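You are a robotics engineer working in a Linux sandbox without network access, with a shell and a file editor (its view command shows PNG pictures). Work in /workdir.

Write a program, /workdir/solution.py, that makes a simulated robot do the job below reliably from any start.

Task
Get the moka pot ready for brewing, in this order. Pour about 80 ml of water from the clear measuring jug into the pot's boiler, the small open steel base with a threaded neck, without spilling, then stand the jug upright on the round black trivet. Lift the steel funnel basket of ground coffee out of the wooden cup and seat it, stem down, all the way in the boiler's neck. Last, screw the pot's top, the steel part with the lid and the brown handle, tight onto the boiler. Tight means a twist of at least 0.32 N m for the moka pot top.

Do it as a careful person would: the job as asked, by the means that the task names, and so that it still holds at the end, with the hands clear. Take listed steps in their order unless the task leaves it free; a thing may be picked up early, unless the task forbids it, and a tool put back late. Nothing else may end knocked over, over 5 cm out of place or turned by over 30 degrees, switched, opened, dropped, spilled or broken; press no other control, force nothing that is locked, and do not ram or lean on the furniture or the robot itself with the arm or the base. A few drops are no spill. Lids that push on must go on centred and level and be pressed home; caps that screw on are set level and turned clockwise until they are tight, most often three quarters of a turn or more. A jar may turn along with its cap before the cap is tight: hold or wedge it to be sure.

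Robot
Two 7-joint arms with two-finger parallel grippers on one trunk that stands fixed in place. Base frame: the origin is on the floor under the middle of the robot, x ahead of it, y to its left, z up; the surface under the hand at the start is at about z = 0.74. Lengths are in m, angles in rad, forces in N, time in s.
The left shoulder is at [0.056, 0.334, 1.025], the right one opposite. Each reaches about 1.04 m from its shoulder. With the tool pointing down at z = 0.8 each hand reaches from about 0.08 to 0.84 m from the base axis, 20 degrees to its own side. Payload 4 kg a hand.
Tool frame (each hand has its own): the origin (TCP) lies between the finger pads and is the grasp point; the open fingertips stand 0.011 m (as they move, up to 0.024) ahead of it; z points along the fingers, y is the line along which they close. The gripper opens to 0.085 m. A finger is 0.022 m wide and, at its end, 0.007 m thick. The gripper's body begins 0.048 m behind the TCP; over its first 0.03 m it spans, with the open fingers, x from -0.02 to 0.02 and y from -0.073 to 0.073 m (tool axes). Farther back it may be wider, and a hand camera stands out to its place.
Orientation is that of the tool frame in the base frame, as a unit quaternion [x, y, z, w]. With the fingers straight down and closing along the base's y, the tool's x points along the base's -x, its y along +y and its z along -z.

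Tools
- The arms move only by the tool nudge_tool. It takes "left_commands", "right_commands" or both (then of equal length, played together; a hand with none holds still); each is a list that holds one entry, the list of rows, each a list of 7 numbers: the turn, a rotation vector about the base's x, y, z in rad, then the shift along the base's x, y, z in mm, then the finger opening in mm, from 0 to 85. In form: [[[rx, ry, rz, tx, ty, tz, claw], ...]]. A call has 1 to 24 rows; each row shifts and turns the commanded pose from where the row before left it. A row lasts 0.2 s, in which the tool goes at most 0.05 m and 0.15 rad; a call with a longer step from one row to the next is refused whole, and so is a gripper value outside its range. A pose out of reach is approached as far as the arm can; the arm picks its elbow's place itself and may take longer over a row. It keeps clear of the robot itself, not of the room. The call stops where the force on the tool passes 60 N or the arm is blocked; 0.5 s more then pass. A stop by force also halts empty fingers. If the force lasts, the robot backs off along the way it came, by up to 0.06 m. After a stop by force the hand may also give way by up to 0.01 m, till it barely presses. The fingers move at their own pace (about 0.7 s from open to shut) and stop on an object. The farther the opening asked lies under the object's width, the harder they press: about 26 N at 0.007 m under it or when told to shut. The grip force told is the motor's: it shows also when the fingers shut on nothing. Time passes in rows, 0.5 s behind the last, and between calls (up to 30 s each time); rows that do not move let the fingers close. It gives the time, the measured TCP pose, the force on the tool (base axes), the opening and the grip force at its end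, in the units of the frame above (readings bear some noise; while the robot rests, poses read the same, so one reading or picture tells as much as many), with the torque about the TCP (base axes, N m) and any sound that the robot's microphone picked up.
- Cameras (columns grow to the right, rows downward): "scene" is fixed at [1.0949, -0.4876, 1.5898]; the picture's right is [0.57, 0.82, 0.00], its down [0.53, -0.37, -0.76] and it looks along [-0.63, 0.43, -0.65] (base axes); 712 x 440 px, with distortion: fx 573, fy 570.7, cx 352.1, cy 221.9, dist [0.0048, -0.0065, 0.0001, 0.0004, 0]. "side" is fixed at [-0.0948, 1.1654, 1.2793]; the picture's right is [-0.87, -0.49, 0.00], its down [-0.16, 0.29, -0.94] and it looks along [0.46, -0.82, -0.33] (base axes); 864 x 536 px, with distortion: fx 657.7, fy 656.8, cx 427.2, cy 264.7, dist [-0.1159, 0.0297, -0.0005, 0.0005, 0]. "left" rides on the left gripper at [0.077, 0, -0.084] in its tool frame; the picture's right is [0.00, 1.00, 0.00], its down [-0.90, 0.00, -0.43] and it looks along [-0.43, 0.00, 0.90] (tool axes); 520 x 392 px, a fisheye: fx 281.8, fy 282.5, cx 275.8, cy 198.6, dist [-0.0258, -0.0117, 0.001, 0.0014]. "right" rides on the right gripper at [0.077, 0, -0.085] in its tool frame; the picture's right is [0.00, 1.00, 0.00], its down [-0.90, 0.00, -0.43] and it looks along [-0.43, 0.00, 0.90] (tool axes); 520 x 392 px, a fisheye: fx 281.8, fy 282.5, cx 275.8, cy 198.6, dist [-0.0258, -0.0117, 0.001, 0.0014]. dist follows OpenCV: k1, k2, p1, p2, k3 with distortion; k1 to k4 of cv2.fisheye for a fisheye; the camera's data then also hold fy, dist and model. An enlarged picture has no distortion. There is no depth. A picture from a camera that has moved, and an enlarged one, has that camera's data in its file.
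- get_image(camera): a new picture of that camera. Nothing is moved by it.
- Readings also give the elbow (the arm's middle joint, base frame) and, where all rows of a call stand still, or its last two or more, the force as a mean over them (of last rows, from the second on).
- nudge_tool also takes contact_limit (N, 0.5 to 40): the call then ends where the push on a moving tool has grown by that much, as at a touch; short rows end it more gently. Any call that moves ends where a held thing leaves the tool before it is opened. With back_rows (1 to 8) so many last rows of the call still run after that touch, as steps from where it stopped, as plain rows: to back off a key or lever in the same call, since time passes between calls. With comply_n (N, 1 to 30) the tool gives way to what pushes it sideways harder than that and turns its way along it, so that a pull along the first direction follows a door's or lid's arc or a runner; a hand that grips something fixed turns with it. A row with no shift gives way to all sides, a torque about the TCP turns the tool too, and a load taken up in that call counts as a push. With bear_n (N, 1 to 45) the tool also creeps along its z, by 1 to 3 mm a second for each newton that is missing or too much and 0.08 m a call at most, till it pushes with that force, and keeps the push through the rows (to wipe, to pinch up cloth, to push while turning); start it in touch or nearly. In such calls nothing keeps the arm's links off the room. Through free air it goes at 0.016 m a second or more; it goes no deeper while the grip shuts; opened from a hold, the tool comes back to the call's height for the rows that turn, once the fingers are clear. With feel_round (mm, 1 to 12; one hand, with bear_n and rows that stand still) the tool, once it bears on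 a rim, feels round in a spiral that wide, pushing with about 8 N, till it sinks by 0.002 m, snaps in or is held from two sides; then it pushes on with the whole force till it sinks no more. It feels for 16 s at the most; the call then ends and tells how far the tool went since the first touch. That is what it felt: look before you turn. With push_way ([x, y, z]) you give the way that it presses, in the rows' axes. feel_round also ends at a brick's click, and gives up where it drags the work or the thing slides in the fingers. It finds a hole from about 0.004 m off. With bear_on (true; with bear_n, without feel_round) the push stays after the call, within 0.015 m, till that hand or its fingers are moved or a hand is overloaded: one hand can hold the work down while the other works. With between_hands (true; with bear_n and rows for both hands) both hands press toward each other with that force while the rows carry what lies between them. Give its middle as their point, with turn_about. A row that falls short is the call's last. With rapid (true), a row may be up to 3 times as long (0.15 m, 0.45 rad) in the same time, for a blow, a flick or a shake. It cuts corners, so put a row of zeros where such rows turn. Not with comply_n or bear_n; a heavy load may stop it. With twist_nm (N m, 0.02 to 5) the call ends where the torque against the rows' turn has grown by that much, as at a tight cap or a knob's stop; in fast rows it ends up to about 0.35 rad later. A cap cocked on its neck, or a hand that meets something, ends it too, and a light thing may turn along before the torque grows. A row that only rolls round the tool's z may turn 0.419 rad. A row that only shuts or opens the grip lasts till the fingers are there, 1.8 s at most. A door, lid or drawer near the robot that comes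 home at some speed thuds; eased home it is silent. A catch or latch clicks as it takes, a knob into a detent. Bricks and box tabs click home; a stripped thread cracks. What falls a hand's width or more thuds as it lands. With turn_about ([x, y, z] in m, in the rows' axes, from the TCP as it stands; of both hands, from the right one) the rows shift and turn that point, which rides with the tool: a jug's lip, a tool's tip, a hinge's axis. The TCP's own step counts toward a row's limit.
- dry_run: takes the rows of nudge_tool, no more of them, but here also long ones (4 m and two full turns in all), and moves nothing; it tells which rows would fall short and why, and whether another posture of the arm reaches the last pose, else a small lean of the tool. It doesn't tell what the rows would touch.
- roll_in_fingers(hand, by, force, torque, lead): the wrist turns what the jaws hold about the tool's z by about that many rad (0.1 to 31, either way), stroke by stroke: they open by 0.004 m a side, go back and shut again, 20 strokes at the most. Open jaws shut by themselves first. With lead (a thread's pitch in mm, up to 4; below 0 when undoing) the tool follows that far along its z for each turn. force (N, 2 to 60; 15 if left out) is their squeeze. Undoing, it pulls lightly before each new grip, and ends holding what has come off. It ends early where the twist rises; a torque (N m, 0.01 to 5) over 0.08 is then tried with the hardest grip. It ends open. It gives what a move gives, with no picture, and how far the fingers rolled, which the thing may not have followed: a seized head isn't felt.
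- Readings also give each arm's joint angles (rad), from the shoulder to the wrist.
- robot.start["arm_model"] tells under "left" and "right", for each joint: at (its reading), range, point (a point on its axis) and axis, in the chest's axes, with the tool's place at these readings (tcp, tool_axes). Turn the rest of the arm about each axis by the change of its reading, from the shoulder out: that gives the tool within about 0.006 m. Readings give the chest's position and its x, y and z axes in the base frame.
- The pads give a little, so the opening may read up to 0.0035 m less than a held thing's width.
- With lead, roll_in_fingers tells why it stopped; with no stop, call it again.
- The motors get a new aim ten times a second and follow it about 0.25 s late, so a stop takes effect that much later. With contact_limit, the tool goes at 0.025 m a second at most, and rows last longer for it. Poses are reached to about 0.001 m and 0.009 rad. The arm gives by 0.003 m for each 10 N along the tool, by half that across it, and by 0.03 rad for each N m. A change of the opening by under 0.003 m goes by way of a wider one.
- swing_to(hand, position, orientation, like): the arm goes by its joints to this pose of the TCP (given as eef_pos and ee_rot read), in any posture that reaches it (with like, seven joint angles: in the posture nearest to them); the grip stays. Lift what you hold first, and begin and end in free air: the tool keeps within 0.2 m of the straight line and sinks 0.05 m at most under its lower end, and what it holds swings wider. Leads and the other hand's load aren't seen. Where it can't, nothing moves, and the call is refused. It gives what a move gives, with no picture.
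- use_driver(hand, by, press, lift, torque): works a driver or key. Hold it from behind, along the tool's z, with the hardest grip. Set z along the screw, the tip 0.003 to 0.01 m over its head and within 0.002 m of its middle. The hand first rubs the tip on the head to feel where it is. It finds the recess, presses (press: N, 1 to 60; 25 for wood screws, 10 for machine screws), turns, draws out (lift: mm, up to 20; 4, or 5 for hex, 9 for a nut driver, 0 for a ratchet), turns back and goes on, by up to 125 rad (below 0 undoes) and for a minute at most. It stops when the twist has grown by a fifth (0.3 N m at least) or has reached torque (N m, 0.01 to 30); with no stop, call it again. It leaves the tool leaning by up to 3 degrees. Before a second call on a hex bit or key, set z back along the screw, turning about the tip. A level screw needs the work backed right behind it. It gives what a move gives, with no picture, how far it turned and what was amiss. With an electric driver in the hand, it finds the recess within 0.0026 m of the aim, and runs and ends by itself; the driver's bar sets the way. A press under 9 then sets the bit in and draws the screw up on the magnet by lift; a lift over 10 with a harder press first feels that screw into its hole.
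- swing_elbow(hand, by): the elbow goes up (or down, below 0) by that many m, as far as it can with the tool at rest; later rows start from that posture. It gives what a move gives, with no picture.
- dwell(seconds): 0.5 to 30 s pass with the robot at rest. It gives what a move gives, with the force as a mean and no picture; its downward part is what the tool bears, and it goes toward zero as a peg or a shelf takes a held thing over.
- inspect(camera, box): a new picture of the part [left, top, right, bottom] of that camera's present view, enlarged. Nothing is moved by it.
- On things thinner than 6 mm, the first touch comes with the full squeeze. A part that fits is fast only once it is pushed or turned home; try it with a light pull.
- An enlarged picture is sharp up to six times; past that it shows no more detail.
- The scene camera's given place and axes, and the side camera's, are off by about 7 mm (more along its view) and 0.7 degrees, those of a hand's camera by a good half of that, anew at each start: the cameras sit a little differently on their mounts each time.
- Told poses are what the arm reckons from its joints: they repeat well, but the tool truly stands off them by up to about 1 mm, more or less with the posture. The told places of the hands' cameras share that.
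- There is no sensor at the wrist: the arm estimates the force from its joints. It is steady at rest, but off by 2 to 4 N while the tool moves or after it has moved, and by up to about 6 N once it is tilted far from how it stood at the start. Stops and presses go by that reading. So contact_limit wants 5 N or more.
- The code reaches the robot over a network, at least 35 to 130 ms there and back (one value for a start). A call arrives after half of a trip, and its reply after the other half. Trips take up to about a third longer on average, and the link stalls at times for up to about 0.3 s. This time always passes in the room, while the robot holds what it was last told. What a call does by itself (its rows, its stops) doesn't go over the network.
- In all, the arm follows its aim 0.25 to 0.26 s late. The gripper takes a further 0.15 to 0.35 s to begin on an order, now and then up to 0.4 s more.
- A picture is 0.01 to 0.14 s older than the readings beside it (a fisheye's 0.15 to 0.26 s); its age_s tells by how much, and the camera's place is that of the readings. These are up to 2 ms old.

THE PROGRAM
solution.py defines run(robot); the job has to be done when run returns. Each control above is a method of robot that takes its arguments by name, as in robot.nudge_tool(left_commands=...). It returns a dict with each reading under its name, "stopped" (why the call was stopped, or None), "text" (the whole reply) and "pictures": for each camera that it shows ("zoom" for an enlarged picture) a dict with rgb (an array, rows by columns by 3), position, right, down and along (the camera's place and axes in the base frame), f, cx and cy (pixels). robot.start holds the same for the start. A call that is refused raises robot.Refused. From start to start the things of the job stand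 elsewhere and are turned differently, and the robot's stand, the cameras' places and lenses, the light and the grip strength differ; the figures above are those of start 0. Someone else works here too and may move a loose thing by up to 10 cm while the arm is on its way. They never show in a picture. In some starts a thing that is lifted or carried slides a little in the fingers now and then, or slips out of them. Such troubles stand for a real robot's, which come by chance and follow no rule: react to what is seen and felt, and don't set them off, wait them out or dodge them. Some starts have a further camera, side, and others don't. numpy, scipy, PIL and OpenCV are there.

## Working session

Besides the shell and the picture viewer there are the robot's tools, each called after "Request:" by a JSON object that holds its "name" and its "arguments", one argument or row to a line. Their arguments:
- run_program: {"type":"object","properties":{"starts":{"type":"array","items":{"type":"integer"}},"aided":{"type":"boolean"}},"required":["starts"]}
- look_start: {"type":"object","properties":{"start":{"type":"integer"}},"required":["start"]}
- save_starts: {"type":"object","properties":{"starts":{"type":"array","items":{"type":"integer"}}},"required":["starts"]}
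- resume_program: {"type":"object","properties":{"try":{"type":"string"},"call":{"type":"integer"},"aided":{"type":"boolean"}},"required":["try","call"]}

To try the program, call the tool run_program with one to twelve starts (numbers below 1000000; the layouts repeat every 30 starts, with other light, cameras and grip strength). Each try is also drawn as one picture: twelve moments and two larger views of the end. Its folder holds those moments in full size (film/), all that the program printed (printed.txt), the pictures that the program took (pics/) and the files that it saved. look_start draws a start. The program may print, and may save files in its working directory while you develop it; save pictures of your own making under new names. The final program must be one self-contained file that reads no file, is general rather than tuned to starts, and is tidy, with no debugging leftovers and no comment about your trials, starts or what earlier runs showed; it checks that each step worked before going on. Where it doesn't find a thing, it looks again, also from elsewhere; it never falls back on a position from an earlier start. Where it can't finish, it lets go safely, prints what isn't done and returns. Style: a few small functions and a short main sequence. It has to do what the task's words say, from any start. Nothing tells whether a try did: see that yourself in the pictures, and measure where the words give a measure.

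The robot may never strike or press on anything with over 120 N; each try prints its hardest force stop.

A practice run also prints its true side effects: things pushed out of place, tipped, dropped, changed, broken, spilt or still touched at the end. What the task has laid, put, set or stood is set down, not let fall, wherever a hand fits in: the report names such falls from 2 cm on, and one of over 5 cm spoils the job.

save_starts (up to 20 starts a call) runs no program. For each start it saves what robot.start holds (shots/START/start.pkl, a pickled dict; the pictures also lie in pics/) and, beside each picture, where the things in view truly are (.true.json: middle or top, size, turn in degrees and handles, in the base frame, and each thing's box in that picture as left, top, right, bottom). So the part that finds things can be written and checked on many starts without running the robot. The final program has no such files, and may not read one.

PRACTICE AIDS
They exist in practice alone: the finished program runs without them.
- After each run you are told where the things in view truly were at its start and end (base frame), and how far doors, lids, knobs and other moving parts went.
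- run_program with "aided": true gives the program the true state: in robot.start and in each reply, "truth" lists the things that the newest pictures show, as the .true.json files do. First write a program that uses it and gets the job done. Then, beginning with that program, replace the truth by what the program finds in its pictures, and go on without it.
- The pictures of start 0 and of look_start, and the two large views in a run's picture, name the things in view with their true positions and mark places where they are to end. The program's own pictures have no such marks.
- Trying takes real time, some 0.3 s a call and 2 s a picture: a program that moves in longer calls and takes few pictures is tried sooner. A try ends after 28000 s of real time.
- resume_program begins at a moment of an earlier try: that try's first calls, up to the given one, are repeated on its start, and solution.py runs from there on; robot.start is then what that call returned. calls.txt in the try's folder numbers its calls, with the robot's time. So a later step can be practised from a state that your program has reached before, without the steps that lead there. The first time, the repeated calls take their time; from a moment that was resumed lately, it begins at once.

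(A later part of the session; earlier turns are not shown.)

```bash
cd /workdir && cat src/d_find.py; ls runs/052_start324 runs/052_start324/film; cat runs/052_start324/log.txt | cut -c1-220
```

```text
# ---------------------------------------------------------------- finding things

def settle_jug(view, pose):
    pose, _ = fit([view], partial(match_rim, spout=0), pose, [0.008, 0.008, 0.006, 0, 0, 0])
    pose, _ = fit([view], match_rim, pose, [0.002, 0.002, 0.002, 0, 0, math.pi], lever=0.07)
    return fit([view], match_rim, pose, [0.002, 0.002, 0.002, 0, 0, 0.05], 0.001, 0.07)


def settle_top(view, pose):
    return fit([view], match_top_handle, pose, [0, 0, 0, 0, 0, math.pi])[0], rate(
        [view], match_top, pose, np.zeros((1, 6)), 0.001)[0]


def settle_funnel(view, pose, sunk=0.0):
    rough, _ = fit([view], match_funnel, pose, [0.006, 0.006, sunk, 0.3, 0.3, 0], 0.003, 0.02, drag=(0, 0.3))
    return fit([view], match_funnel, rough, [0.002, 0.002, sunk / 3, 0.1, 0.1, 0], 0.001, 0.02)


# match, height of the thing's origin, radius of a picture of it, least score in a wide and in a near view, finer fit
Kind = namedtuple("Kind", "match height size hint enough settle", defaults=[None])
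KINDS = {
    "jug": Kind(match_jug, TABLE, 0.1, 0.22, 0.36, settle_jug),
    "boiler": Kind(match_boiler, TABLE + BOILER_HEIGHT, 0.05, 0.3, 0.45),
    "trivet": Kind(match_trivet, TABLE + TRIVET_HEIGHT, 0.1, 0.42, 0.5),
    "funnel": Kind(match_funnel, TABLE + 0.088, 0.055, 0.18, 0.5, settle_funnel),
    "top": Kind(match_top, TABLE + LID_HEIGHT, 0.085, 0.39, 0.55, settle_top),
    "jar": Kind(match_jar, TABLE + 0.131, 0.07, 0.6, 0.55),
}
PILLARS = {                                  # x, y, top, radius in each thing's frame
    "jug": [[0, 0, JUG_HEIGHT, 0.061], [0.05, 0, JUG_HEIGHT, 0.023], [-0.085, 0, 0.14, 0.017]],
    "boiler": [[0, 0, 0, 0.04]], "funnel": [[0, 0, 0.008, 0.048]], "jar": [[0, 0, 0, 0.05]],
    "top": [[0, 0, 0.032, 0.045], [0.06, 0, 0, 0.02]], "trivet": [[0, 0, 0, TRIVET_RADIUS]],
}
STATIONS = [                                 # hand, camera's x and y, the fingers' lean
    ("right", 0.33, -0.28, 22), ("left", 0.33, 0.26, 22), ("left", 0.62, 0.16, 32), ("right", 0.52, -0.2, 25),
    ("right", 0.3, -0.48, 15), ("left", 0.32, 0.46, 15), ("left", 0.4, 0.06, 15), ("right", 0.68, -0.05, 32)]


class Bench:
    """The two arms, and where the things were last seen."""

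    def __init__(self, robot):
        self.robot, self.left, self.right = robot, Arm(robot, "left"), Arm(robot, "right")
        self.places, self.kinds, self.lost = {}, dict(KINDS), {"jug", "boiler", "trivet", "funnel", "top"}
        self.vain_searches = 0
        self.doubted = np.zeros(3)                       # the place that a last look did not bear out
        self.poured_to = deg(52)                         # the jug's tilt up to which nothing more runs out
        self.screwer, self.turned = None, 0.0            # the hand that screws the top on, and how far it has
        self.twists = []                                 # the twist that it has felt on the way

    def pillars(self, *but):
        return [[*self.places[name] @ part[:3], part[3]] for name, parts in PILLARS.items()
                if name in self.places and name not in but for part in parts]

    def confirm(self, arm, name, place):
        """Fit the thing in an enlarged picture of the place; says whether it is there."""
        kind = self.kinds[name]
        view = arm.look(place + UP * JUG_HEIGHT * (name == "jug"), kind.size)
        pose, score = fit([view], kind.match, Pose(place), [0.02, 0.02, 0, 0, 0, 0])
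        if kind.settle:
            pose, score = kind.settle(view, pose)
        if score < kind.enough or abs(pose.p[2] - place[2]) > 0.015:
            return False
        self.places[name] = pose
        self.lost.discard(name)
        return True

    def scan(self, arm, view, name, middle, reach):
        """Try the likeliest spots of a wide view, within the reach (x, y) of the middle."""
        kind = self.kinds[name]
        offsets = lattice(np.r_[np.array(reach) / 0.004, np.zeros(4)].round(), [0.004] * 6)
        base = Pose(at_height(middle, kind.height))
        scores = rate([view], kind.match, base, offsets, 0.003)
        for _ in range(3):
            best = offsets[scores.argmax()]
            if scores.max() > kind.hint and self.confirm(arm, name, base @ best[:3]):
                return True
            scores[norm(offsets - best, axis=1) < 0.04] = -1
        return False

    def survey(self):
        """Look over the table with the free hands, from one station after another, till nothing is missing."""
        for side, x, y, lean in STATIONS:
            arm = getattr(self, side)
            if self.lost and not arm.holding:
                arm.fly(Pose.putting(EYE, [x, y, 1.3], pointing(0, deg(lean))), floor=1.15)
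                view = arm.look()
                for name in sorted(self.lost):
                    self.scan(arm, view, name, [x + 0.13, y], [0.24, 0.4])
        for arm in (self.left, self.right):
            if not arm.holding:
                arm.rest()
        self.vain_searches = self.vain_searches + 1 if self.lost else 0
        if self.lost:
            raise Setback("could not find the " + " or the ".join(sorted(self.lost)))

    def refind(self, arm, name):
        """Find a thing where it was or near there; returns how far it has moved."""
        before = self.places[name].p
        last = at_height(before, self.kinds[name].height)
        if not (self.confirm(arm, name, last) or self.scan(arm, arm.look(), name, last, [0.14, 0.14])):
            self.lost.add(name)
            raise Setback(f"lost sight of the {name}")
        return norm(self.places[name].p - before)

    def bring(self, arm, goal, short=0.0):
        """Take an empty hand to the goal high up, a loaded one to it or short of it by a low way that is clear."""
        if not arm.holding:
            return arm.fly(goal)
        pillars, low = [*self.pillars(arm.holding), *TRUNK], min(arm.pose.p[2], goal.p[2])

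        def cost(choice):
            way = arm.route(goal, *choice)
            loads, places = [pose @ arm.held for pose in way], [pose.p for pose in (arm.pose, *way, goal)]
            length, overhang = norm(np.diff(places, axis=0), axis=1).sum(), NEAR_EDGE - min(load.p[0] for load in loads)
            return (arm.burden(way) + 12 * choice[0] + 3 * length + 30 * max(0, overhang)
                    + crowding(way, BALLS["hand"], pillars, sum) + crowding(loads, BALLS[arm.holding], pillars, sum))
        choice = min(((low + lift, bow) for lift in (0, 0.025, 0.05, 0.08, 0.12, 0.17, 0.23)
                      for bow in (0, -0.12, 0.12, -0.25, 0.25, -0.45, 0.45)), key=cost)
        if not short:
            return arm.fly(goal, *choice, step=0.024, turn=0.08)
        stops = [pose for pose in arm.route(goal, *choice) if norm((pose.p - goal.p)[:2]) > short]
        if stops:
            self.bring(arm, stops[-1])

    def close_in(self, arm, name, plan):
        """Go to the lookout that the plan gives for the thing's place, till the thing is seen to have stayed."""
        for _ in range(4):
            self.bring(arm, plan(self.places[name]))
            if self.refind(arm, name) < 0.02:
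                return self.places[name]
        raise Setback(f"the {name} keeps moving")

    def make_sure(self, arm, name):
        """A last look, past whatever is in the way by now, that the thing is still where it was."""
        kind, place = self.kinds[name], self.places[name]
        seen, score = fit([arm.look(place.p, kind.size)], kind.match, place, [0.012, 0.012, 0, 0, 0, 0])
        if (score < 0.25 or norm(seen.p - place.p) > 0.008) and norm(self.doubted - place.p) > 0.005:
            self.doubted = place.p
            raise Setback(f"the {name} seems to have been moved")

    def note(self, name, pose, looks_like=None):
        """Keep where a thing has been put, and what it looks like there."""
        self.places[name] = pose
        self.kinds[name] = (looks_like or self.kinds[name])._replace(height=pose.p[2])

    def true_up_camera(self, arm):
        """Find how the hand's camera really sits by looking at the boiler from all round."""
        views, necks = [], []
        for twist, distance, aside in ((-100, 0.27, 20), (-60, 0.42, 0), (0, 0.27, -20), (60, 0.42, -20),
                                       (100, 0.27, 20), (40, 0.3, 0)):
            neck = self.places["boiler"].p
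            sight = spin([deg(aside), 0, 0]) @ spin([0, deg(8), 0]) @ GAZE
            facing = pointing(bearing(neck - arm.shoulder) + deg(twist), deg(20))
            leans = [deg(lean) * heading(deg(way)) for lean in (0, 12, 24) for way in range(0, 360, 45)]
            arm.fly(min((viewpoint(neck, distance, spin(lean) @ facing, sight) for lean in leans),
                        key=lambda pose: arm.burden([pose], self.pillars())), floor=0.98)
            view = arm.look(neck, 0.05)
            pose, score = fit([view], match_neck, Pose(neck), [0.016, 0.016, 0.004, 0, 0, 0])
            if score > 0.4:
                views, necks = views + [view], necks + [pose.p]
            elif self.refind(arm, "boiler") > 0.02:
                raise Setback("the boiler has moved")
        mount, miss = true_mount(views, necks) if len(views) > 4 else (None, math.inf)
        if miss > 0.002:
            raise Setback(f"the {arm.side} camera's views of the boiler do not agree")
        arm.mount = mount
        self.refind(arm, "boiler")
        arm.rest()
runs/052_start324:
calls.txt
data.pkl
film
film.png
log.txt
pics
printed.txt
solution.py

runs/052_start324/film:
00_0s.png
01_31s.png
02_50s.png
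03_68s.png
04_95s.png
05_114s.png
06_144s.png
07_174s.png
08_206s.png
09_247s.png
10_297s.png
11_350s.png
[2] fly r [] [ 0.29  -0.28   1.193] strain 0.71 [ 0.4 -0.4  0.   1.8  0.2  1.5 -0.4] [ 0.4 -0.4 -0.   1.8  0.2  1.5 -0.4] t 10.4
[4] confirm r boiler False [0.37] err [-176. -340.    0.]  [ 0.264 -0.184]
[5] confirm r boiler False [0.33] err [-180. -292.    0.]  [ 0.26  -0.136]
[6] confirm r boiler False [0.22] err [-20. -72.   0.]  [0.42  0.084]
[7] confirm r jug True [0.76, 0.94, 0.94] err [ 5.3 -1.6 -9.7] -20 [ 0.379 -0.211]
[8] confirm r top True [0.77, 0.87] err [ 1.8 -6.1 -0. ] 96 [ 0.582 -0.156]
[10] fly l [] [0.29  0.26  1.193] strain 0.72 [-0.6 -0.4  0.   1.8 -0.2  1.5  0.5] [-0.5 -0.4  0.   1.8 -0.2  1.5  0.5] t 21.0
[12] confirm l boiler True [0.78] err [-2.7  4.   0. ] 0 [0.437 0.16 ]
[13] confirm l funnel False [0.08, 0.08, 0.09] err [-101.   29.   -0.]  [0.696 0.136]
[14] confirm l trivet True [0.84] err [-2.6  2.3  0. ] 0 [0.416 0.336]
[15] fly l [] [0.599 0.16  1.188] strain 0.55 [-0.4  0.2  0.   1.3 -0.2  1.1  0.5] [-0.5  0.2 -0.1  1.3 -0.2  1.1  0.5] t 24.4
[17] confirm l funnel True [0.51, 0.82, 0.9] err [-2.1  3.4 -0. ] -1 [0.795 0.11 ]
[18] fly l [] [0.36 0.6  1.18] strain 0.77 [ 1.   0.1  0.   1.4  0.4  1.6 -1.3] [ 1.   0.1 -0.   1.4  0.4  1.6 -1.4] t 31.0
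[19] fly r [] [ 0.36 -0.6   1.18] strain 0.77 [-1.   0.1  0.   1.4 -0.4  1.6  1.3] [-1.   0.1  0.1  1.4 -0.4  1.6  1.4] t 36.8
[21] fly l [] [0.348 0.206 0.951] strain 0.55 [-0.5  0.1  0.   2.1 -0.1  0.9 -1.7] [-0.2  0.1  0.2  2.1 -0.1  0.9 -1.7] t 42.2
[24] fly l [] [0.339 0.129 1.104] strain 0.57 [-0.8 -0.1  0.   1.8 -0.2  1.2 -0.7] [-0.7 -0.1  0.   1.8 -0.2  1.2 -0.7] t 46.9
[27] fly l [] [0.449 0.282 0.934] strain 0.41 [ 0.1  0.3  0.   2.   0.4  0.8 -0.8] [ 0.1  0.2  0.   2.   0.4  0.8 -0.8] t 51.2
[30] fly l [] [0.314 0.299 1.07 ] strain 0.54 [-0.2 -0.3  0.   2.1 -0.1  1.1  0.9] [-0.2 -0.3  0.   2.1 -0.1  1.1  0.8] t 57.8
[33] fly l [] [0.51  0.156 0.967] strain 0.54 [-0.3  0.4  0.   1.6  0.1  1.   1.7] [-0.4  0.4 -0.   1.6  0.1  1.   1.6] t 61.9
[36] fly l [] [0.412 0.174 1.001] strain 0.45 [-0.4  0.1  0.   1.9 -0.   0.9  0.8] [-0.4  0.1  0.   1.9 -0.   0.9  0.8] t 66.3
[37] mount [-1.3  2.3 -3.8] [ 0.33  0.41 -0.18] 0.4
[38] confirm l boiler True [0.77, 0.7, 0.71] err [-0.5  0.9  0. ] 0 [0.44  0.157]
[40] fly l [] [0.36 0.6  1.18] strain 0.77 [ 1.   0.1  0.   1.4  0.4  1.6 -1.3] [ 0.9  0.1 -0.1  1.4  0.4  1.6 -1.4] t 74.9
[40] ==== step True clock 74.9 wall 109
[42] fly r [] [0.387 0.089 0.96 ] strain 0.62 [ 0.9  0.6  0.   1.3 -0.1  1.3 -1.7] [ 0.9  0.6  0.   1.3 -0.1  1.3 -1.7] t 85.4
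[45] fly r [] [0.378 0.037 1.092] strain 0.54 [ 0.9  0.1  0.   1.7  0.1  0.8 -1.1] [ 0.8  0.1 -0.1  1.7  0.1  0.8 -1.1] t 88.8
[48] fly r [] [0.387 0.124 0.971] strain 0.42 [ 0.7  0.5  0.   1.7 -0.7  0.8  0.6] [ 0.6  0.5 -0.1  1.7 -0.7  0.8  0.6] t 95.5
[51] fly r [] [0.292 0.015 1.056] strain 0.48 [ 0.7  0.   0.   1.9 -0.4  0.9  1.5] [ 0.6  0.  -0.1  1.9 -0.4  0.9  1.5] t 100.0
[53] fly r [] [0.476 0.162 0.978] strain 0.72 [ 0.7  0.7  0.   1.2 -0.4  1.   2.2] [ 0.7  0.7  0.   1.2 -0.4  1.   2.2] t 103.1
[55] fly r [] [0.414 0.073 0.983] strain 0.43 [ 0.7  0.4  0.   1.8 -0.5  0.6  1.3] [ 0.7  0.3 -0.   1.8 -0.5  0.6  1.3] t 106.6
[56] mount [-1.1  2.6 -3.8] [-0.04 -0.22 -0.49] 0.5
[57] confirm r boiler True [0.86, 0.85, 0.79] err [0.1 1.4 0. ] 0 [0.44  0.157]
[59] fly r [] [ 0.36 -0.6   1.18] strain 0.77 [-1.   0.1  0.   1.4 -0.4  1.6  1.3] [-1.   0.1  0.1  1.4 -0.4  1.6  1.4] t 113.7
[59] ==== step True clock 113.7 wall 161
[60] fly r [] [ 0.35  -0.2    1.036] strain 0.5 [ 0.8 -0.1  0.   2.1  0.5  1.  -1.4] [ 0.8 -0.1 -0.   2.1  0.5  1.  -1.4] t 122.5
[61] confirm r jug True [0.81, 0.96, 0.97] err [ 1.   0.5 -3.6] -20 [ 0.375 -0.209]
[63] fly r [] [ 0.292 -0.178  0.921] strain 0.51 [ 0.4  0.3  0.   2.1 -0.2  1.  -0.6] [ 0.5  0.2  0.2  2.1 -0.2  1.  -0.6] t 126.0
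[72] fly r [] [ 0.409 -0.301  0.976] strain 0.85 [-0.4  0.6  0.   1.7 -0.6  1.6  2.6] [-0.5  0.6 -0.   1.7 -0.6  1.6  2.6] t 148.7
[73] confirm r jug True [0.62, 0.75, 0.75] err [0.3 0.5 0.3] 109 [ 0.377 -0.207]
[78]   ! STOPPED right nudge_tool stopped in row 23 (right hand): the held thing left the tool
[78] PRINT Setback: the jug has slipped out of the fingers None
[84] fly r [] [ 0.369 -0.183  1.047] strain 0.63 [ 0.4  0.1  0.   1.7 -0.1  1.3  1.6] [ 0.3  0.1 -0.1  1.8 -0.1  1.3  1.6] t 171.5
[85] confirm r jug False [-0.02, 0.03, 0.03] err [224.1 -29.3 -33.2]  [ 0.377 -0.207]
[86] PRINT Setback: lost sight of the jug None
[92] fly r [] [ 0.29  -0.28   1.193] strain 0.71 [ 0.4 -0.4  0.   1.8  0.2  1.5 -0.4] [ 0.4 -0.4 -0.   1.8  0.1  1.5 -0.4] t 183.7
[94] fly l [] [0.29  0.26  1.193] strain 0.72 [-0.6 -0.4  0.   1.8 -0.2  1.5  0.5] [-0.5 -0.4  0.   1.8 -0.2  1.5  0.5] t 190.4
[96] fly l [] [0.599 0.16  1.188] strain 0.55 [-0.4  0.2  0.   1.3 -0.2  1.1  0.5] [-0.4  0.2 -0.   1.3 -0.2  1.1  0.5] t 193.4
[98] fly r [] [ 0.486 -0.2    1.191] strain 0.62 [ 0.4  0.   0.   1.5  0.2  1.3 -0.4] [ 0.4  0.  -0.   1.5  0.2  1.3 -0.4] t 196.0
[100] fly r [] [ 0.247 -0.48   1.198] strain 0.8 [-0.9 -0.3  0.   1.6 -0.2  1.6  0.9] [-0.9 -0.3  0.   1.6 -0.2  1.6  0.9] t 201.1
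[102] fly l [] [0.267 0.46  1.198] strain 0.79 [ 0.8 -0.3  0.   1.6  0.2  1.6 -0.7] [ 0.8 -0.3 -0.   1.6  0.2  1.6 -0.8] t 205.8
[104] fly l [] [0.347 0.06  1.198] strain 0.77 [-0.9  0.1  0.   1.3 -0.2  1.6  0.9] [-0.9  0.1  0.1  1.3 -0.2  1.6  0.9] t 211.8
[106] confirm l jug False [-0.04, -0.0, -0.0] err [453.6   1.6 -26.3]  [ 0.598 -0.172]
[107] MOVED measuring jug [0.214, -0.151, 0.775] -162.0 [0.203, -0.163, 0.759] -177.0 86
[107] fly r [] [ 0.659 -0.05   1.188] strain 0.78 [ 0.6  0.5  0.   0.8  0.3  1.3 -0.6] [ 0.6  0.5 -0.   0.9  0.3  1.3 -0.6] t 217.5
[109] fly l [] [0.36 0.6  1.18] strain 0.77 [ 1.   0.1  0.   1.4  0.4  1.6 -1.3] [ 1.   0.1 -0.   1.4  0.4  1.6 -1.4] t 225.3
[110] fly r [] [ 0.36 -0.6   1.18] strain 0.77 [-1.   0.1  0.   1.4 -0.4  1.6  1.3] [-1.   0.1  0.1  1.4 -0.4  1.6  1.4] t 231.6
[110] PRINT Setback: could not find the jug None
[115] fly r [] [ 0.29  -0.28   1.193] strain 0.71 [ 0.4 -0.4  0.   1.8  0.2  1.5 -0.4] [ 0.4 -0.4 -0.   1.8  0.1  1.5 -0.4] t 240.8
[117] fly l [] [0.29  0.26  1.193] strain 0.72 [-0.6 -0.4  0.   1.8 -0.2  1.5  0.5] [-0.5 -0.4  0.   1.8 -0.2  1.5  0.5] t 247.4
[119] fly l [] [0.599 0.16  1.188] strain 0.55 [-0.4  0.2  0.   1.3 -0.2  1.1  0.5] [-0.4  0.2 -0.   1.3 -0.2  1.1  0.5] t 250.3
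[121] fly r [] [ 0.486 -0.2    1.191] strain 0.62 [ 0.4  0.   0.   1.5  0.2  1.3 -0.4] [ 0.4  0.  -0.   1.5  0.2  1.3 -0.4] t 252.8
[123] fly r [] [ 0.247 -0.48   1.198] strain 0.8 [-0.9 -0.3  0.   1.6 -0.2  1.6  0.9] [-0.9 -0.3  0.   1.6 -0.2  1.6  0.9] t 257.9
[125] fly l [] [0.267 0.46  1.198] strain 0.79 [ 0.8 -0.3  0.   1.6  0.2  1.6 -0.7] [ 0.8 -0.3 -0.   1.6  0.2  1.6 -0.8] t 262.6
[127] fly l [] [0.347 0.06  1.198] strain 0.77 [-0.9  0.1  0.   1.3 -0.2  1.6  0.9] [-0.9  0.1  0.   1.3 -0.2  1.6  0.9] t 268.6
[129] fly r [] [ 0.659 -0.05   1.188] strain 0.78 [ 0.6  0.5  0.   0.8  0.3  1.3 -0.6] [ 0.6  0.5 -0.   0.9  0.3  1.3 -0.6] t 274.1
[131] fly l [] [0.36 0.6  1.18] strain 0.77 [ 1.   0.1  0.   1.4  0.4  1.6 -1.3] [ 0.9  0.1 -0.1  1.4  0.4  1.6 -1.4] t 281.8
[132] fly r [] [ 0.36 -0.6   1.18] strain 0.77 [-1.   0.1  0.   1.4 -0.4  1.6  1.3] [-1.   0.1  0.   1.4 -0.4  1.6  1.4] t 288.1
[132] PRINT Setback: could not find the jug None
[137] fly r [] [ 0.29  -0.28   1.193] strain 0.71 [ 0.4 -0.4  0.   1.8  0.2  1.5 -0.4] [ 0.4 -0.4  0.   1.8  0.1  1.5 -0.4] t 297.4
[139] fly l [] [0.29  0.26  1.193] strain 0.72 [-0.6 -0.4  0.   1.8 -0.2  1.5  0.5] [-0.5 -0.4  0.   1.8 -0.2  1.5  0.5] t 304.0
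[141] fly l [] [0.599 0.16  1.188] strain 0.55 [-0.4  0.2  0.   1.3 -0.2  1.1  0.5] [-0.5  0.2 -0.   1.3 -0.2  1.1  0.5] t 307.0
[143] fly r [] [ 0.486 -0.2    1.191] strain 0.62 [ 0.4  0.   0.   1.5  0.2  1.3 -0.4] [ 0.4  0.  -0.   1.5  0.2  1.3 -0.4] t 309.5
[145] fly r [] [ 0.247 -0.48   1.198] strain 0.8 [-0.9 -0.3  0.   1.6 -0.2  1.6  0.9] [-0.9 -0.3  0.   1.6 -0.2  1.6  0.9] t 314.5
[147] fly l [] [0.267 0.46  1.198] strain 0.79 [ 0.8 -0.3  0.   1.6  0.2  1.6 -0.7] [ 0.8 -0.3 -0.   1.6  0.2  1.6 -0.8] t 319.3
[149] fly l [] [0.347 0.06  1.198] strain 0.77 [-0.9  0.1  0.   1.3 -0.2  1.6  0.9] [-0.8  0.1  0.1  1.3 -0.2  1.6  0.9] t 325.3
[151] fly r [] [ 0.659 -0.05   1.188] strain 0.78 [ 0.6  0.5  0.   0.8  0.3  1.3 -0.6] [ 0.6  0.5 -0.   0.8  0.3  1.3 -0.6] t 331.0
[153] fly l [] [0.36 0.6  1.18] strain 0.77 [ 1.   0.1  0.   1.4  0.4  1.6 -1.3] [ 0.9  0.1 -0.1  1.4  0.4  1.6 -1.4] t 338.7
[154] fly r [] [ 0.36 -0.6   1.18] strain 0.77 [-1.   0.1  0.   1.4 -0.4  1.6  1.3] [-1.   0.1  0.   1.4 -0.4  1.6  1.4] t 345.0
[154] PRINT Setback: could not find the jug None
[154] ==== step False clock 345.0 wall 1685
[157] fly l [] [0.36 0.6  1.18] strain 0.77 [ 1.   0.1  0.   1.4  0.4  1.6 -1.3] [ 1.   0.1 -0.1  1.4  0.4  1.6 -1.4] t 347.6
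[160] fly r [] [ 0.36 -0.6   1.18] strain 0.77 [-1.   0.1  0.   1.4 -0.4  1.6  1.3] [-1.   0.1  0.   1.4 -0.4  1.6  1.4] t 350.1
[160] PRINT Not done: pouring the water, standing the jug on the trivet, seating the funnel in the boiler, screwing the top on
[160] spent {'nudge_tool': array([ 50.    , 704.9732]), 'swing_to': array([ 54.    , 507.9074]), 'get_image': array([ 28.    , 384.4358]), 'inspect': array([27.    , 79.0418]), 'dry_run': array([1.    , 0.4888])} cpu 17.
```

```bash
cd /workdir && sed -n 70,90p runs/052_start324/calls.txt | cut -c1-260; cat runs/052_start324/printed.txt | tail -20 | cut -c1-400; ls runs/052_start324/pics | head -50
```

```text
70 143.6 s nudge_tool
71 147.5 s swing_to
72 148.7 s nudge_tool
73 148.7 s inspect
74 150.3 s nudge_tool
75 155.6 s nudge_tool
76 156.4 s nudge_tool
77 157.8 s nudge_tool
78 163.4 s nudge_tool
79 164.2 s nudge_tool
80 165.1 s nudge_tool
81 166.9 s nudge_tool
82 167.8 s nudge_tool
83 169.3 s nudge_tool
84 171.5 s swing_to
85 171.5 s inspect
86 171.8 s get_image
87 172.7 s nudge_tool
88 173.7 s nudge_tool
89 175.0 s nudge_tool
90 176.0 s nudge_tool
Setback: the jug has slipped out of the fingers
Setback: lost sight of the jug
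Setback: could not find the jug
Setback: could not find the jug
Setback: could not find the jug
Not done: pouring the water, standing the jug on the trivet, seating the funnel in the boiler, screwing the top on
000_left.json
000_left.png
000_right.json
000_right.png
000_scene.json
000_scene.png
000_side.json
000_side.png
004_right.json
004_right.png
005_zoom.json
005_zoom.png
006_zoom.json
006_zoom.png
007_zoom.json
007_zoom.png
008_zoom.json
008_zoom.png
009_zoom.json
009_zoom.png
013_left.json
013_left.png
014_zoom.json
014_zoom.png
015_zoom.json
015_zoom.png
016_zoom.json
016_zoom.png
018_left.json
018_left.png
019_zoom.json
019_zoom.png
027_zoom.json
027_zoom.png
030_zoom.json
030_zoom.png
034_zoom.json
034_zoom.png
038_zoom.json
038_zoom.png
041_zoom.json
041_zoom.png
045_zoom.json
045_zoom.png
046_zoom.json
046_zoom.png
054_zoom.json
054_zoom.png
057_zoom.json
057_zoom.png
```

View /workdir/runs/052_start324/film.png

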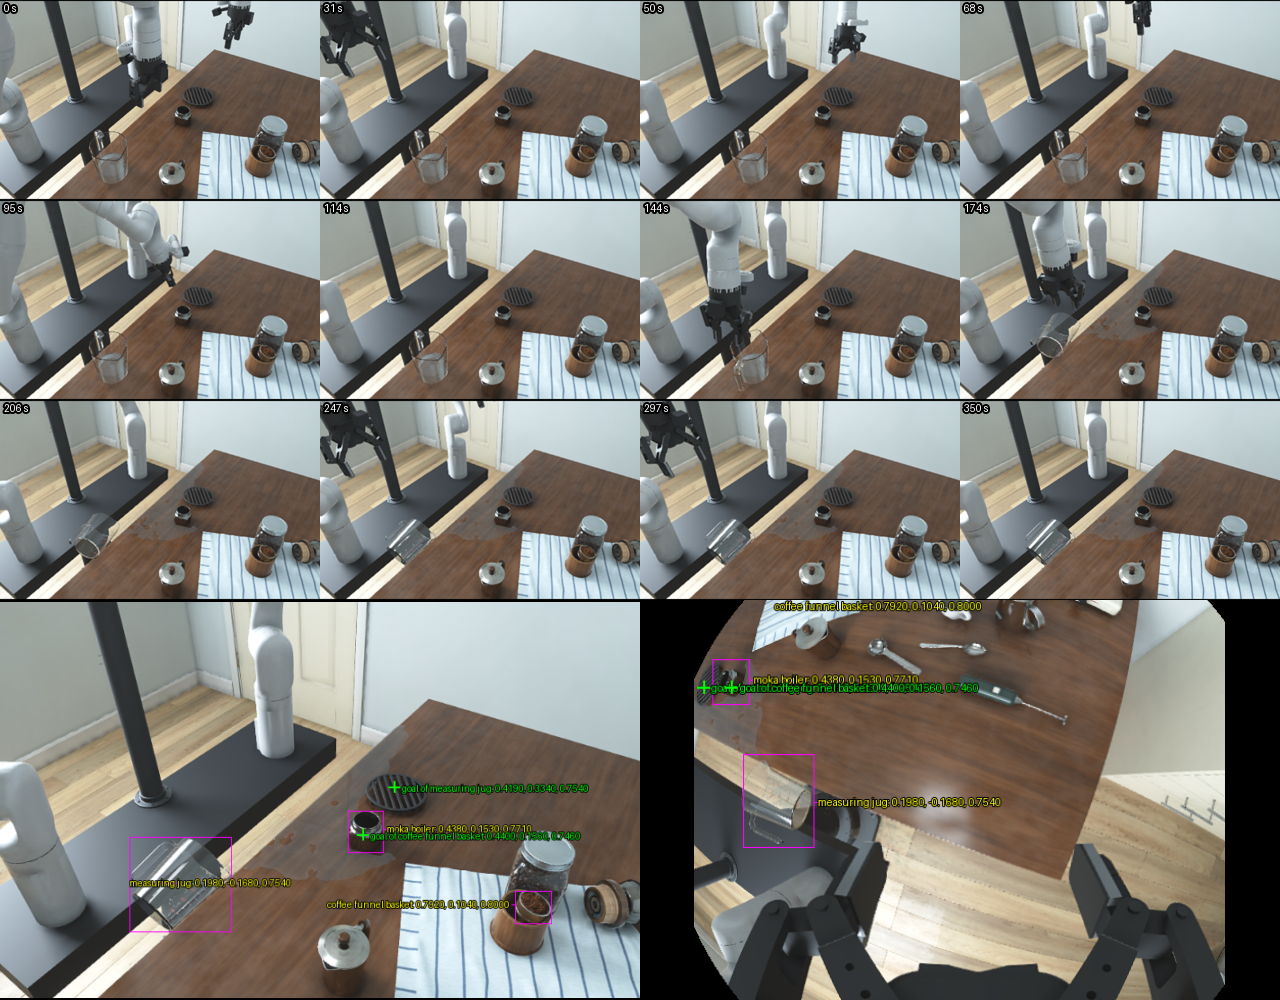

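```bash
cd /workdir && ls -d runs/*_start* | wc -l; grep -l "left the tool" runs/*/log.txt | while read f; do echo "$f: $(grep -n 'left the tool' $f | cut -c1-90 | tr '\n' '|') $(grep -c 'step True' $f) $(grep 'Setback' $f | head -3 | cut -c1-70 | tr '\n' '|')"; done | cut -c1-420
```

```text
134
runs/028_start32/log.txt: 85:[165]   ! STOPPED right nudge_tool stopped in row 8 (right hand): the held thing left t|86:[165] PRINT Setback: the right hand does not get where it should (stopped in row 8 (rig|93:[184]   ! STOPPED right nudge_tool stopped in row 8 (right hand): the held thing left t|95:[184] PRINT Setback: the right hand does not get where it should (stopped in row 8 (rig|109:[212]   ! STOPPED right nu
runs/028_start40/log.txt: 89:[177]   ! STOPPED right nudge_tool stopped in row 23 (right hand): the held thing left |91:[177] PRINT Setback: the right hand does not get where it should (stopped in row 23 (ri| 6 [60] PRINT Setback: the jug seems to have been moved [0.16]|[177] PRINT Setback: the right hand does not get where it should (stop|[192] PRINT Setback: lost sight of the funnel None|
runs/028_start47/log.txt: 167:[344]   ! STOPPED right nudge_tool stopped in row 9 (right hand): the held thing left |168:[344] PRINT Setback: the right hand does not get where it should (stopped in row 9 (ri| 7 [60] PRINT Setback: the jug seems to have been moved [0.1]|[142] PRINT Setback: the boiler holds too little water None|[316] PRINT Setback: the funnel does not go into the boiler's neck Non|
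runs/031_start47/log.txt: 2:leg t 21.4 z 0.05 rel [  0.8   7.4 -75. ] tilt 54 w 0.0 F 17.3 stopped in row 3 (right h| 0 
runs/031_start67/log.txt: 16:leg t 51.6 z 0.147 rel [  -1.9   -7.4 -172.6] tilt 54 w 0.0207 F 1.9 stopped in row 7 (| 0 
runs/035_start32/log.txt: 80:[206]   ! STOPPED right nudge_tool stopped in row 14 (right hand): the held thing left |81:[206] PRINT Setback: the right hand does not get where it should (stopped in row 14 (ri| 2 [84] PRINT Setback: cannot make out the jug in the hand [0.22, 0.09]|[159] PRINT Setback: cannot make out the jug in the hand [0.31, 0.11]|[169] PRINT Setback: cannot make out the jug in the hand [0.19, 0.04]|
runs/035_start40/log.txt: 89:[179]   ! STOPPED right nudge_tool stopped in row 13 (right hand): the held thing left |92:[179] PRINT Setback: the right hand does not get where it should (stopped in row 13 (ri| 4 [179] PRINT Setback: the right hand does not get where it should (stop|[203] PRINT Setback: could not find the funnel None|[226] PRINT Setback: could not find the funnel None|
runs/036_start303/log.txt: 135:[214]   ! STOPPED right nudge_tool stopped in row 7 (right hand): the held thing left |137:[214] PRINT Setback: the right hand does not get where it should (stopped in row 7 (ri| 3 [157] PRINT Setback: the jug has slid far in the fingers [0.02, 0.44, |[191] PRINT Setback: the jug has slid far in the fingers [0.32, 0.39, |[214] PRINT Setback: the right hand does not get where it should (
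runs/036_start32/log.txt: 99:[202]   ! STOPPED right nudge_tool stopped in row 8 (right hand): the held thing left t|101:[202] PRINT Setback: the right hand does not get where it should (stopped in row 8 (ri| 4 [154] PRINT Setback: the jug has slid far in the fingers [0.67]|[202] PRINT Setback: the right hand does not get where it should (stop|[228] PRINT Setback: could not find the funnel None|
runs/037_start304/log.txt: 26:[44]   ! STOPPED right nudge_tool stopped in row 8 (right hand): the held thing left th|28:[44] PRINT Setback: the right hand does not get where it should (stopped in row 8 (righ| 1 [44] PRINT Setback: the right hand does not get where it should (stopp|[69] PRINT Setback: could not find the funnel None|[93] PRINT Setback: could not find the funnel None|
runs/037_start305/log.txt: 47:[90]   ! STOPPED right nudge_tool stopped in row 9 (right hand): the held thing left th| 1 [61] PRINT Setback: cannot make out the funnel [0.6, 0.38, 0.45]|[100] PRINT Setback: lost sight of the boiler None|[125] PRINT Setback: could not find the funnel None|
runs/045_start314/log.txt: 97:[194]   ! STOPPED right nudge_tool stopped in row 7 (right hand): the held thing left t|99:[194] PRINT Setback: the right hand does not get where it should (stopped in row 7 (rig| 4 [175] PRINT Setback: the right hand does not get where it should (the |[194] PRINT Setback: the right hand does not get where it should (stop|[218] PRINT Setback: could not find the funnel None|
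runs/045_start32/log.txt: 86:[169]   ! STOPPED right nudge_tool stopped in row 6 (right hand): the held thing left t|88:[169] PRINT Setback: the right hand does not get where it should (stopped in row 6 (rig| 4 [169] PRINT Setback: the right hand does not get where it should (stop|[194] PRINT Setback: could not find the funnel None|[219] PRINT Setback: could not find the funnel None|
runs/048_start32/log.txt: 87:[174]   ! STOPPED right nudge_tool stopped in row 6 (right hand): the held thing left t| 6 [174] PRINT Setback: the funnel has slipped out of the fingers None|[194] PRINT Setback: lost sight of the funnel [0.73]|
runs/052_start324/log.txt: 40:[78]   ! STOPPED right nudge_tool stopped in row 23 (right hand): the held thing left t| 2 [78] PRINT Setback: the jug has slipped out of the fingers None|[86] PRINT Setback: lost sight of the jug None|[110] PRINT Setback: could not find the jug None|
```

```bash
cd /workdir && sed -n '/step True clock 1[01]/,$p' runs/052_start329/log.txt | cut -c1-200 | head -90; cat dev/brief.sh
```

```text
#!/bin/sh
# brief.sh RUN : the telling lines of the logs
for d in runs/$1*; do echo "== $d"; grep -v "ml 0.0\|hand same\|\] fly\|] twist\|STOPPED.*as much as was asked\|spent\|${2:-@@@}" $d/log.txt | sed 's/stopped in row.*far along[^[]*//' | cut -c1-140; grep "twist" $d/log.txt | awk '{printf "%s:%s ", $3, $NF} END {print ""}'; done
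```

```bash
cd /workdir && grep -v "\] fly\|confirm" runs/052_start329/log.txt | cut -c1-200 | head -70; ls runs/052_start329/film; for d in runs/052_*; do echo $d $(grep "  ml" $d/log.txt | awk '{printf "%s ", $3}'); done
```

```text
[36] mount [-0.6 -1.9 -3.4] [ 0.07 -0.24  0.01] 0.3
[39] ==== step True clock 80.9 wall 99
[55] mount [-0.5  3.8 -3.1] [ 0.28  0.23 -0.17] 0.8
[58] ==== step True clock 120.0 wall 146
[58] INJECT jug [ 45.6 -24.5   0. ]
[82] jug in hand NEW 0 [0.7] sag 0.7 [-5.7  3.4  3.9] tilt 45.6 true 47 lip err [-0.6  4.1 -4.4] used [-0.6  4.1 -4.4]
[87] carry r [0.947 0.   ] [ 0.367 -0.027  0.953] strain 0.55 [ 0.4  0.3  0.   2.  -0.8  0.7  1.7] [ 0.2  0.3 -0.3  2.  -0.7  0.7  1.6] t 186.9
[88] jug in hand NEW 0 [0.76] sag 12.5 [-4.4  1.4  0.6] tilt 57.0 true 57 lip err [-0.   0.8 -2.1] used [-0.   0.8 -2.1]
[90]   ml 0.0 0.9 t 186.9
[93] jug in hand same 1 [0.72, 0.22] sag 12.4 [-3.1  1.7  0.8] tilt 49.8 true 50 lip err [-1.1  0.5 -0.2] used [-1.5  1.3 -1.3]
[96] jug in hand same 1 [0.77, 0.11] sag 12.3 [-3.   2.   0.5] tilt 52.1 true 53 lip err [-0.7  1.6  1.3] used [-1.3  2.1 -0.2]
[97]   ml 0.0 0.89 t 191.3
[100] jug in hand same 1 [0.73, 0.14] sag 12.4 [-3.5  2.2  0.4] tilt 53.5 true 54 lip err [0.5 1.  0.1] used [-0.4  1.1 -0.9]
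[101]   ml 0.0 0.89 t 192.9
[104] jug in hand same 1 [0.74, 0.14] sag 12.4 [-3.5  2.   0.4] tilt 54.6 true 55 lip err [-0.6  0.4 -0.4] used [-1.2  0.6 -1.4]
[105]   ml 0.0 0.89 t 194.6
[108] jug in hand same 1 [0.75, 0.26] sag 12.4 [-3.6  1.7  0.4] tilt 56.2 true 57 lip err [0.6 0.9 0.3] used [ 0.2  1.  -0.7]
[109]   ml 0.0 0.89 t 196.2
[112] jug in hand same 1 [0.77, 0.31] sag 12.5 [-2.7  1.7  0.5] tilt 57.7 true 58 lip err [-1.  -0.3  0.1] used [-1.4  0.5 -1.4]
[113]   ml 0.0 0.89 t 197.8
[116] jug in hand same 1 [0.76, 0.62] sag 12.4 [-2.7  1.5  0.6] tilt 59.2 true 59 lip err [-0.8  0.2 -0.7] used [-0.9  0.9 -2.2]
[117]   ml 0.0 0.84 t 199.5
[120] jug in hand same 1 [0.75, 0.49] sag 12.5 [-3.1  1.6  0.3] tilt 60.7 true 61 lip err [0.1 0.2 0.6] used [-0.2  0.5 -0.7]
[121]   ml 0.0 0.73 t 201.1
[124] jug in hand same 1 [0.74, 0.61] sag 12.5 [-2.8  1.5  0.4] tilt 62.2 true 62 lip err [-0.2 -0.7 -0.8] used [-0.3 -0.  -2.1]
[125]   ml 21.8 0.68 t 202.7
[127]   ml 28.1 0.67 t 204.3
[129]   ml 37.2 0.68 t 205.7
[131]   ml 44.5 0.68 t 207.0
[133]   ml 47.2 0.67 t 208.3
[136] jug in hand same 1 [0.76, 0.72] sag 12.5 [-2.6  1.9  0.1] tilt 63.5 true 64 lip err [-1.6  0.1  0.4] used [-2.1  0.6 -1.3]
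[137]   ml 58.1 0.64 t 209.6
[139]   ml 62.6 0.64 t 211.3
[141]   ml 69.0 0.65 t 212.6
[143]   ml 72.6 0.64 t 213.9
[145]   ml 73.5 0.63 t 215.3
[148] jug in hand same 1 [0.74, 0.68] sag 12.5 [-3.1  1.7  0.5] tilt 63.9 true 64 lip err [ 0.3 -0.3 -0.9] used [-0.1  0.3 -1.9]
[149]   ml 79.9 0.62 t 216.5
[152]   ml 82.6 0.7 t 221.5
[152] Traceback (most recent call last):
  File "solution.py", line 1488, in run
    try: _run(robot)
         ~~~~^^^^^^^
  File "solution.py", line 1394, in run
    while steps and attempt(bench, steps[0][1]):
                    ~~~~~~~^^^^^^^^^^^^^^^^^^^^
  File "solution.py", line 1454, in _w
    r = f(*a, **k)
  File "solution.py", line 1362, in attempt
    step(bench)
    ~~~~^^^^^^^
  File "solution.py", line 946, in pour_water
    print(f"The boiler holds about {water:.0f} ml of water." + " That is too much." * (water > WANTED_ML + 15))
                                                               ~~~~~~~~~~~~~~~~~~~~~^~~~~~~~~~~~~~~~~~~~~~~~~~
TypeError: can't multiply sequence by non-int of type 'numpy.bool'

[152] spent {'nudge_tool': array([ 43.    , 379.5422]), 'swing_to': array([ 23.    , 103.3855]), 'get_image': array([4.   , 9.372]), 'inspect': array([ 72.    , 381.0126]), 'dry_run': array([2.  , 6.2
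00_0s.png
01_23s.png
02_45s.png
03_56s.png
04_74s.png
05_90s.png
06_107s.png
07_120s.png
08_141s.png
09_169s.png
10_201s.png
11_222s.png
runs/052_start322 0.0 0.0 0.0 0.0 0.0 0.0 0.0 0.0 19.1 30.0 37.2 40.9 46.3 50.8 54.5 54.5 61.7 64.5 76.3 77.2
runs/052_start323 0.0 0.0 0.0 0.0 0.0 0.0 0.0 0.0 29.1 41.8 49.0 50.8 61.7 73.5 75.4
runs/052_start324
runs/052_start325 0.0 0.0 0.0 0.0 0.0 0.0 0.0 0.0 21.8 36.3 44.5 50.8 53.6 66.3 67.2 69.0 84.4 87.2
runs/052_start326 0.0 0.0 0.0 0.0 0.0 0.0 0.0 0.0 22.7 37.2 40.9 44.5 47.2 59.0 64.5 70.8 73.5 78.1 80.8
runs/052_start327 0.0 0.0 0.0 0.0 0.0 0.0 0.0 0.0 15.4 33.6 39.9 41.8 51.8 60.8 69.9 73.5 77.2 79.9
runs/052_start328 0.0 0.0 0.0 0.0 0.0 0.0 0.0 10.9 21.8 20.9 38.1 49.0 48.1 58.1 69.9 75.4 79.9
runs/052_start329 0.0 0.0 0.0 0.0 0.0 0.0 0.0 0.0 21.8 28.1 37.2 44.5 47.2 58.1 62.6 69.0 72.6 73.5 79.9 82.6
runs/052_start330 0.0 0.0 0.0 0.0 0.0 0.0 0.0 0.0 20.9 32.7 37.2 44.5 48.1 48.1 55.4 63.6 62.6 72.6 81.7 84.4
runs/052_start331 0.0 0.0 0.0 0.0 0.0 0.0 0.0 14.5 23.6 25.4 39.9 43.6 48.1 59.9 58.1 63.6 73.5 74.4
runs/052_start333 0.0 0.0 0.0 0.0 0.0 0.0 0.0 0.0 21.8 33.6 40.9 41.8 50.8 62.6 69.0 75.4 79.9
runs/052_start340 0.0 0.0 0.0 0.0 0.0 0.0 0.0 0.0 18.2 26.3 30.9 35.4 39.0 40.9 50.8 59.0 63.6 68.1 73.5 73.5 78.1 81.7
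```

```bash
cd /workdir && ls runs | sed 's/_start.*//' | uniq -c | tr '\n' ' '; echo; for r in 029 030 031 032 033 034; do ls -d runs/${r}_* 2>/dev/null | tr '\n' ' '; done; echo; head -30 runs/031_start47/log.txt | cut -c1-200; head -30 runs/031_start67/log.txt | cut -c1-200
```

```text
      1 003       1 004       1 005       1 006       1 007       1 008       1 009       1 010       1 011       1 012       1 013       1 014       5 015       1 016       1 017       1 018       1 019       2 020       1 021       1 022       1 023       2 024       1 025       1 026       1 027       3 028       2 029      12 030       6 031       3 032      12 033       3 034       3 035      12 036       5 037       5 038       1 039       1 040       1 041       1 042       1 043       1 044      12 045       1 046       1 047       2 048       1 049       1 050       1 051      12 052 
runs/029_start40 runs/029_start47 runs/030_start32 runs/030_start40 runs/030_start47 runs/030_start61 runs/030_start62 runs/030_start63 runs/030_start64 runs/030_start65 runs/030_start66 runs/030_start67 runs/030_start68 runs/030_start69 runs/031_start32 runs/031_start40 runs/031_start47 runs/031_start63 runs/031_start65 runs/031_start67 runs/032_start32 runs/032_start47 runs/032_start67 runs/033_start100 runs/033_start125 runs/033_start130 runs/033_start155 runs/033_start160 runs/033_start185 runs/033_start190 runs/033_start215 runs/033_start220 runs/033_start245 runs/033_start70 runs/033_start95 runs/034_start6 runs/034_start70 runs/034_start95 
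grip t 19.2 z 0.02 rel [  1.1   5.  -38.3] tilt 12 w 0.0545 F 21.7 
leg t 21.4 z 0.05 rel [  0.8   7.4 -75. ] tilt 54 w 0.0 F 17.3 stopped in row 3 (right hand): the held thing left the tool;
grip t 19.6 z 0.021 rel [  0.2   4.5 -37.6] tilt 12 w 0.0538 F 35.7 
leg t 21.0 z 0.05 rel [  0.8   4.  -37.9] tilt 12 w 0.0538 F 35.4 
leg t 22.4 z 0.09 rel [  0.2   4.2 -38.3] tilt 12 w 0.0538 F 36.0 
leg t 24.2 z 0.171 rel [  1.    4.1 -38.2] tilt 12 w 0.0538 F 35.9 
leg t 26.4 z 0.182 rel [  0.8   4.9 -37.9] tilt 12 w 0.0538 F 35.5 
leg t 28.9 z 0.182 rel [  0.7   4.1 -38.2] tilt 12 w 0.0538 F 36.1 
leg t 30.9 z 0.142 rel [  1.1   4.6 -40.9] tilt 10 w 0.0538 F 35.3 
leg t 33.3 z 0.182 rel [  0.7   5.8 -43.9] tilt 8 w 0.0538 F 35.2 
leg t 35.8 z 0.182 rel [  0.4   5.4 -44.1] tilt 8 w 0.0538 F 34.8 
leg t 37.8 z 0.141 rel [  0.9   4.8 -43.2] tilt 8 w 0.0538 F 35.0 
leg t 40.2 z 0.182 rel [  0.4   5.  -44. ] tilt 8 w 0.0538 F 34.9 
leg t 42.6 z 0.182 rel [  1.3   5.6 -44. ] tilt 8 w 0.0538 F 35.0 
leg t 44.6 z 0.142 rel [  1.4   6.  -46.5] tilt 6 w 0.0538 F 34.9 
leg t 47.1 z 0.183 rel [  1.7   6.2 -46.7] tilt 6 w 0.0538 F 34.6 
leg t 49.6 z 0.182 rel [  1.9   5.6 -47.2] tilt 6 w 0.0538 F 34.6 
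leg t 51.6 z 0.147 rel [  -1.9   -7.4 -172.6] tilt 54 w 0.0207 F 1.9 stopped in row 7 (right hand): the held thing left the tool;
```

```bash
cd /workdir && for d in runs/030_* runs/033_* runs/034_* runs/035_* runs/036_* runs/045_* runs/048_* runs/052_*; do s=$(grep "jug in hand NEW" $d/log.txt | sed 's/^\[\([0-9]*\)\].*sag \([-0-9.]*\) \(\[[^]]*\]\) tilt \([0-9.]*\).*/\1:\2 \3 t\4;/' | awk '{print}' | tr -s ' ' | tr '\n' ' '); k=$(grep -c "jug has slid\|out the jug" $d/log.txt); echo "$(basename $d) far=$k $s" | cut -c1-260; done | awk '/far=[1-9]|:(-?[3-9]|-?[1-9][0-9])\./'
```

```text
035_start32 far=7 78:6.4 [-2.4 0.6 -1.4] t36.3; 116:3.0 [-1.3 1.2 -1.7] t32.7; 123:6.4 [ 0.1 -1.4 -3. ] t33.5; 128:16.5 [-0.6 0.2 -3.4] t60.0; 132:10.0 [-2.9 0.3 6.2] t45.4; 143:15.3 [-0.9 0.8 -2.9] t57.0; 148:9.3 [-3.3 0.3 7.5] t47.2; 153:15.9 [-1.1 0.5 -3.3]
035_start47 far=1 78:4.1 [-10.1 2.5 5. ] t34.1; 120:4.6 [-4.3 0.5 1.3] t34.9; 191:8.1 [-6. 0.8 1.8] t33.6; 
036_start301 far=1 73:13.1 [-4. 0.8 1.6] t42.9; 79:15.2 [-5.9 2.8 1.4] t32.5; 
036_start302 far=0 91:7.6 [-2.6 0.5 -0.9] t37.4; 
036_start303 far=2 79:13.2 [ 1.8 -0.5 -0.6] t43.3; 90:17.1 [1.8 0.8 0.9] t53.5; 212:7.8 [-1.3 0.9 -1. ] t37.7; 245:8.3 [-1.3 1.4 -0.6] t38.3; 250:13.1 [-4.8 0.1 0.7] t34.8; 
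036_start304 far=0 73:7.1 [-2.9 2.2 -0.3] t37.2; 155:16.2 [-2.1 1.9 -0.1] t39.0; 
036_start305 far=0 75:6.8 [ 0.3 1.6 -1.7] t36.5; 81:13.8 [ 0.3 -0.4 -1.9] t36.9; 129:13.5 [-6. 2.4 -1.1] t63.2; 
036_start306 far=1 73:9.0 [ 2.2 1.5 -0.9] t38.7; 147:10.7 [-0.4 2. 0.1] t31.5; 199:4.0 [-3.3 0.1 2.5] t34.2; 205:12.0 [ 1.9 -0.4 0.5] t38.1; 
036_start307 far=0 73:5.9 [-8.1 3.7 3.5] t35.8; 84:5.7 [-2.4 -1.4 4.8] t49.2; 
036_start308 far=0 74:12.8 [-0.1 -0.1 -0.9] t42.4; 85:16.5 [-2. 1. 0.2] t53.6; 172:9.3 [-0.3 1. 0.8] t39.4; 
036_start309 far=0 84:8.3 [ 3.2 0.4 -3.9] t38.4; 
036_start310 far=0 88:0.6 [-3. 0.4 2.5] t52.9; 143:5.2 [-6.2 1.3 2.7] t34.3; 149:12.2 [-6.8 1.5 3.4] t37.3; 
036_start32 far=1 77:14.0 [-3.2 0.9 -0.8] t43.9; 149:14.0 [-10.2 0.9 1.5] t30.0; 
045_start314 far=0 75:4.4 [-3. -0.7 -1.6] t49.4; 161:13.5 [-5.1 0.1 0.6] t39.2; 
045_start320 far=0 96:4.1 [-5.1 0.8 -1.3] t55.9; 135:4.3 [-7.8 0.8 2.2] t63.2; 
045_start321 far=0 85:5.0 [-3.3 0.3 3.3] t54.9; 
048_start314 far=1 
048_start32 far=0 88:1.1 [-2.6 1.6 2. ] t51.2; 108:2.3 [-7.8 0.9 4. ] t58.9; 154:7.1 [-12.3 -0.1 5.3] t49.7; 
052_start322 far=0 82:7.7 [-3.8 -0.1 1.5] t53.1; 
052_start329 far=0 82:0.7 [-5.7 3.4 3.9] t45.6; 88:12.5 [-4.4 1.4 0.6] t57.0; 
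052_start330 far=1 115:6.7 [-5. -0. 2.2] t51.7; 
```

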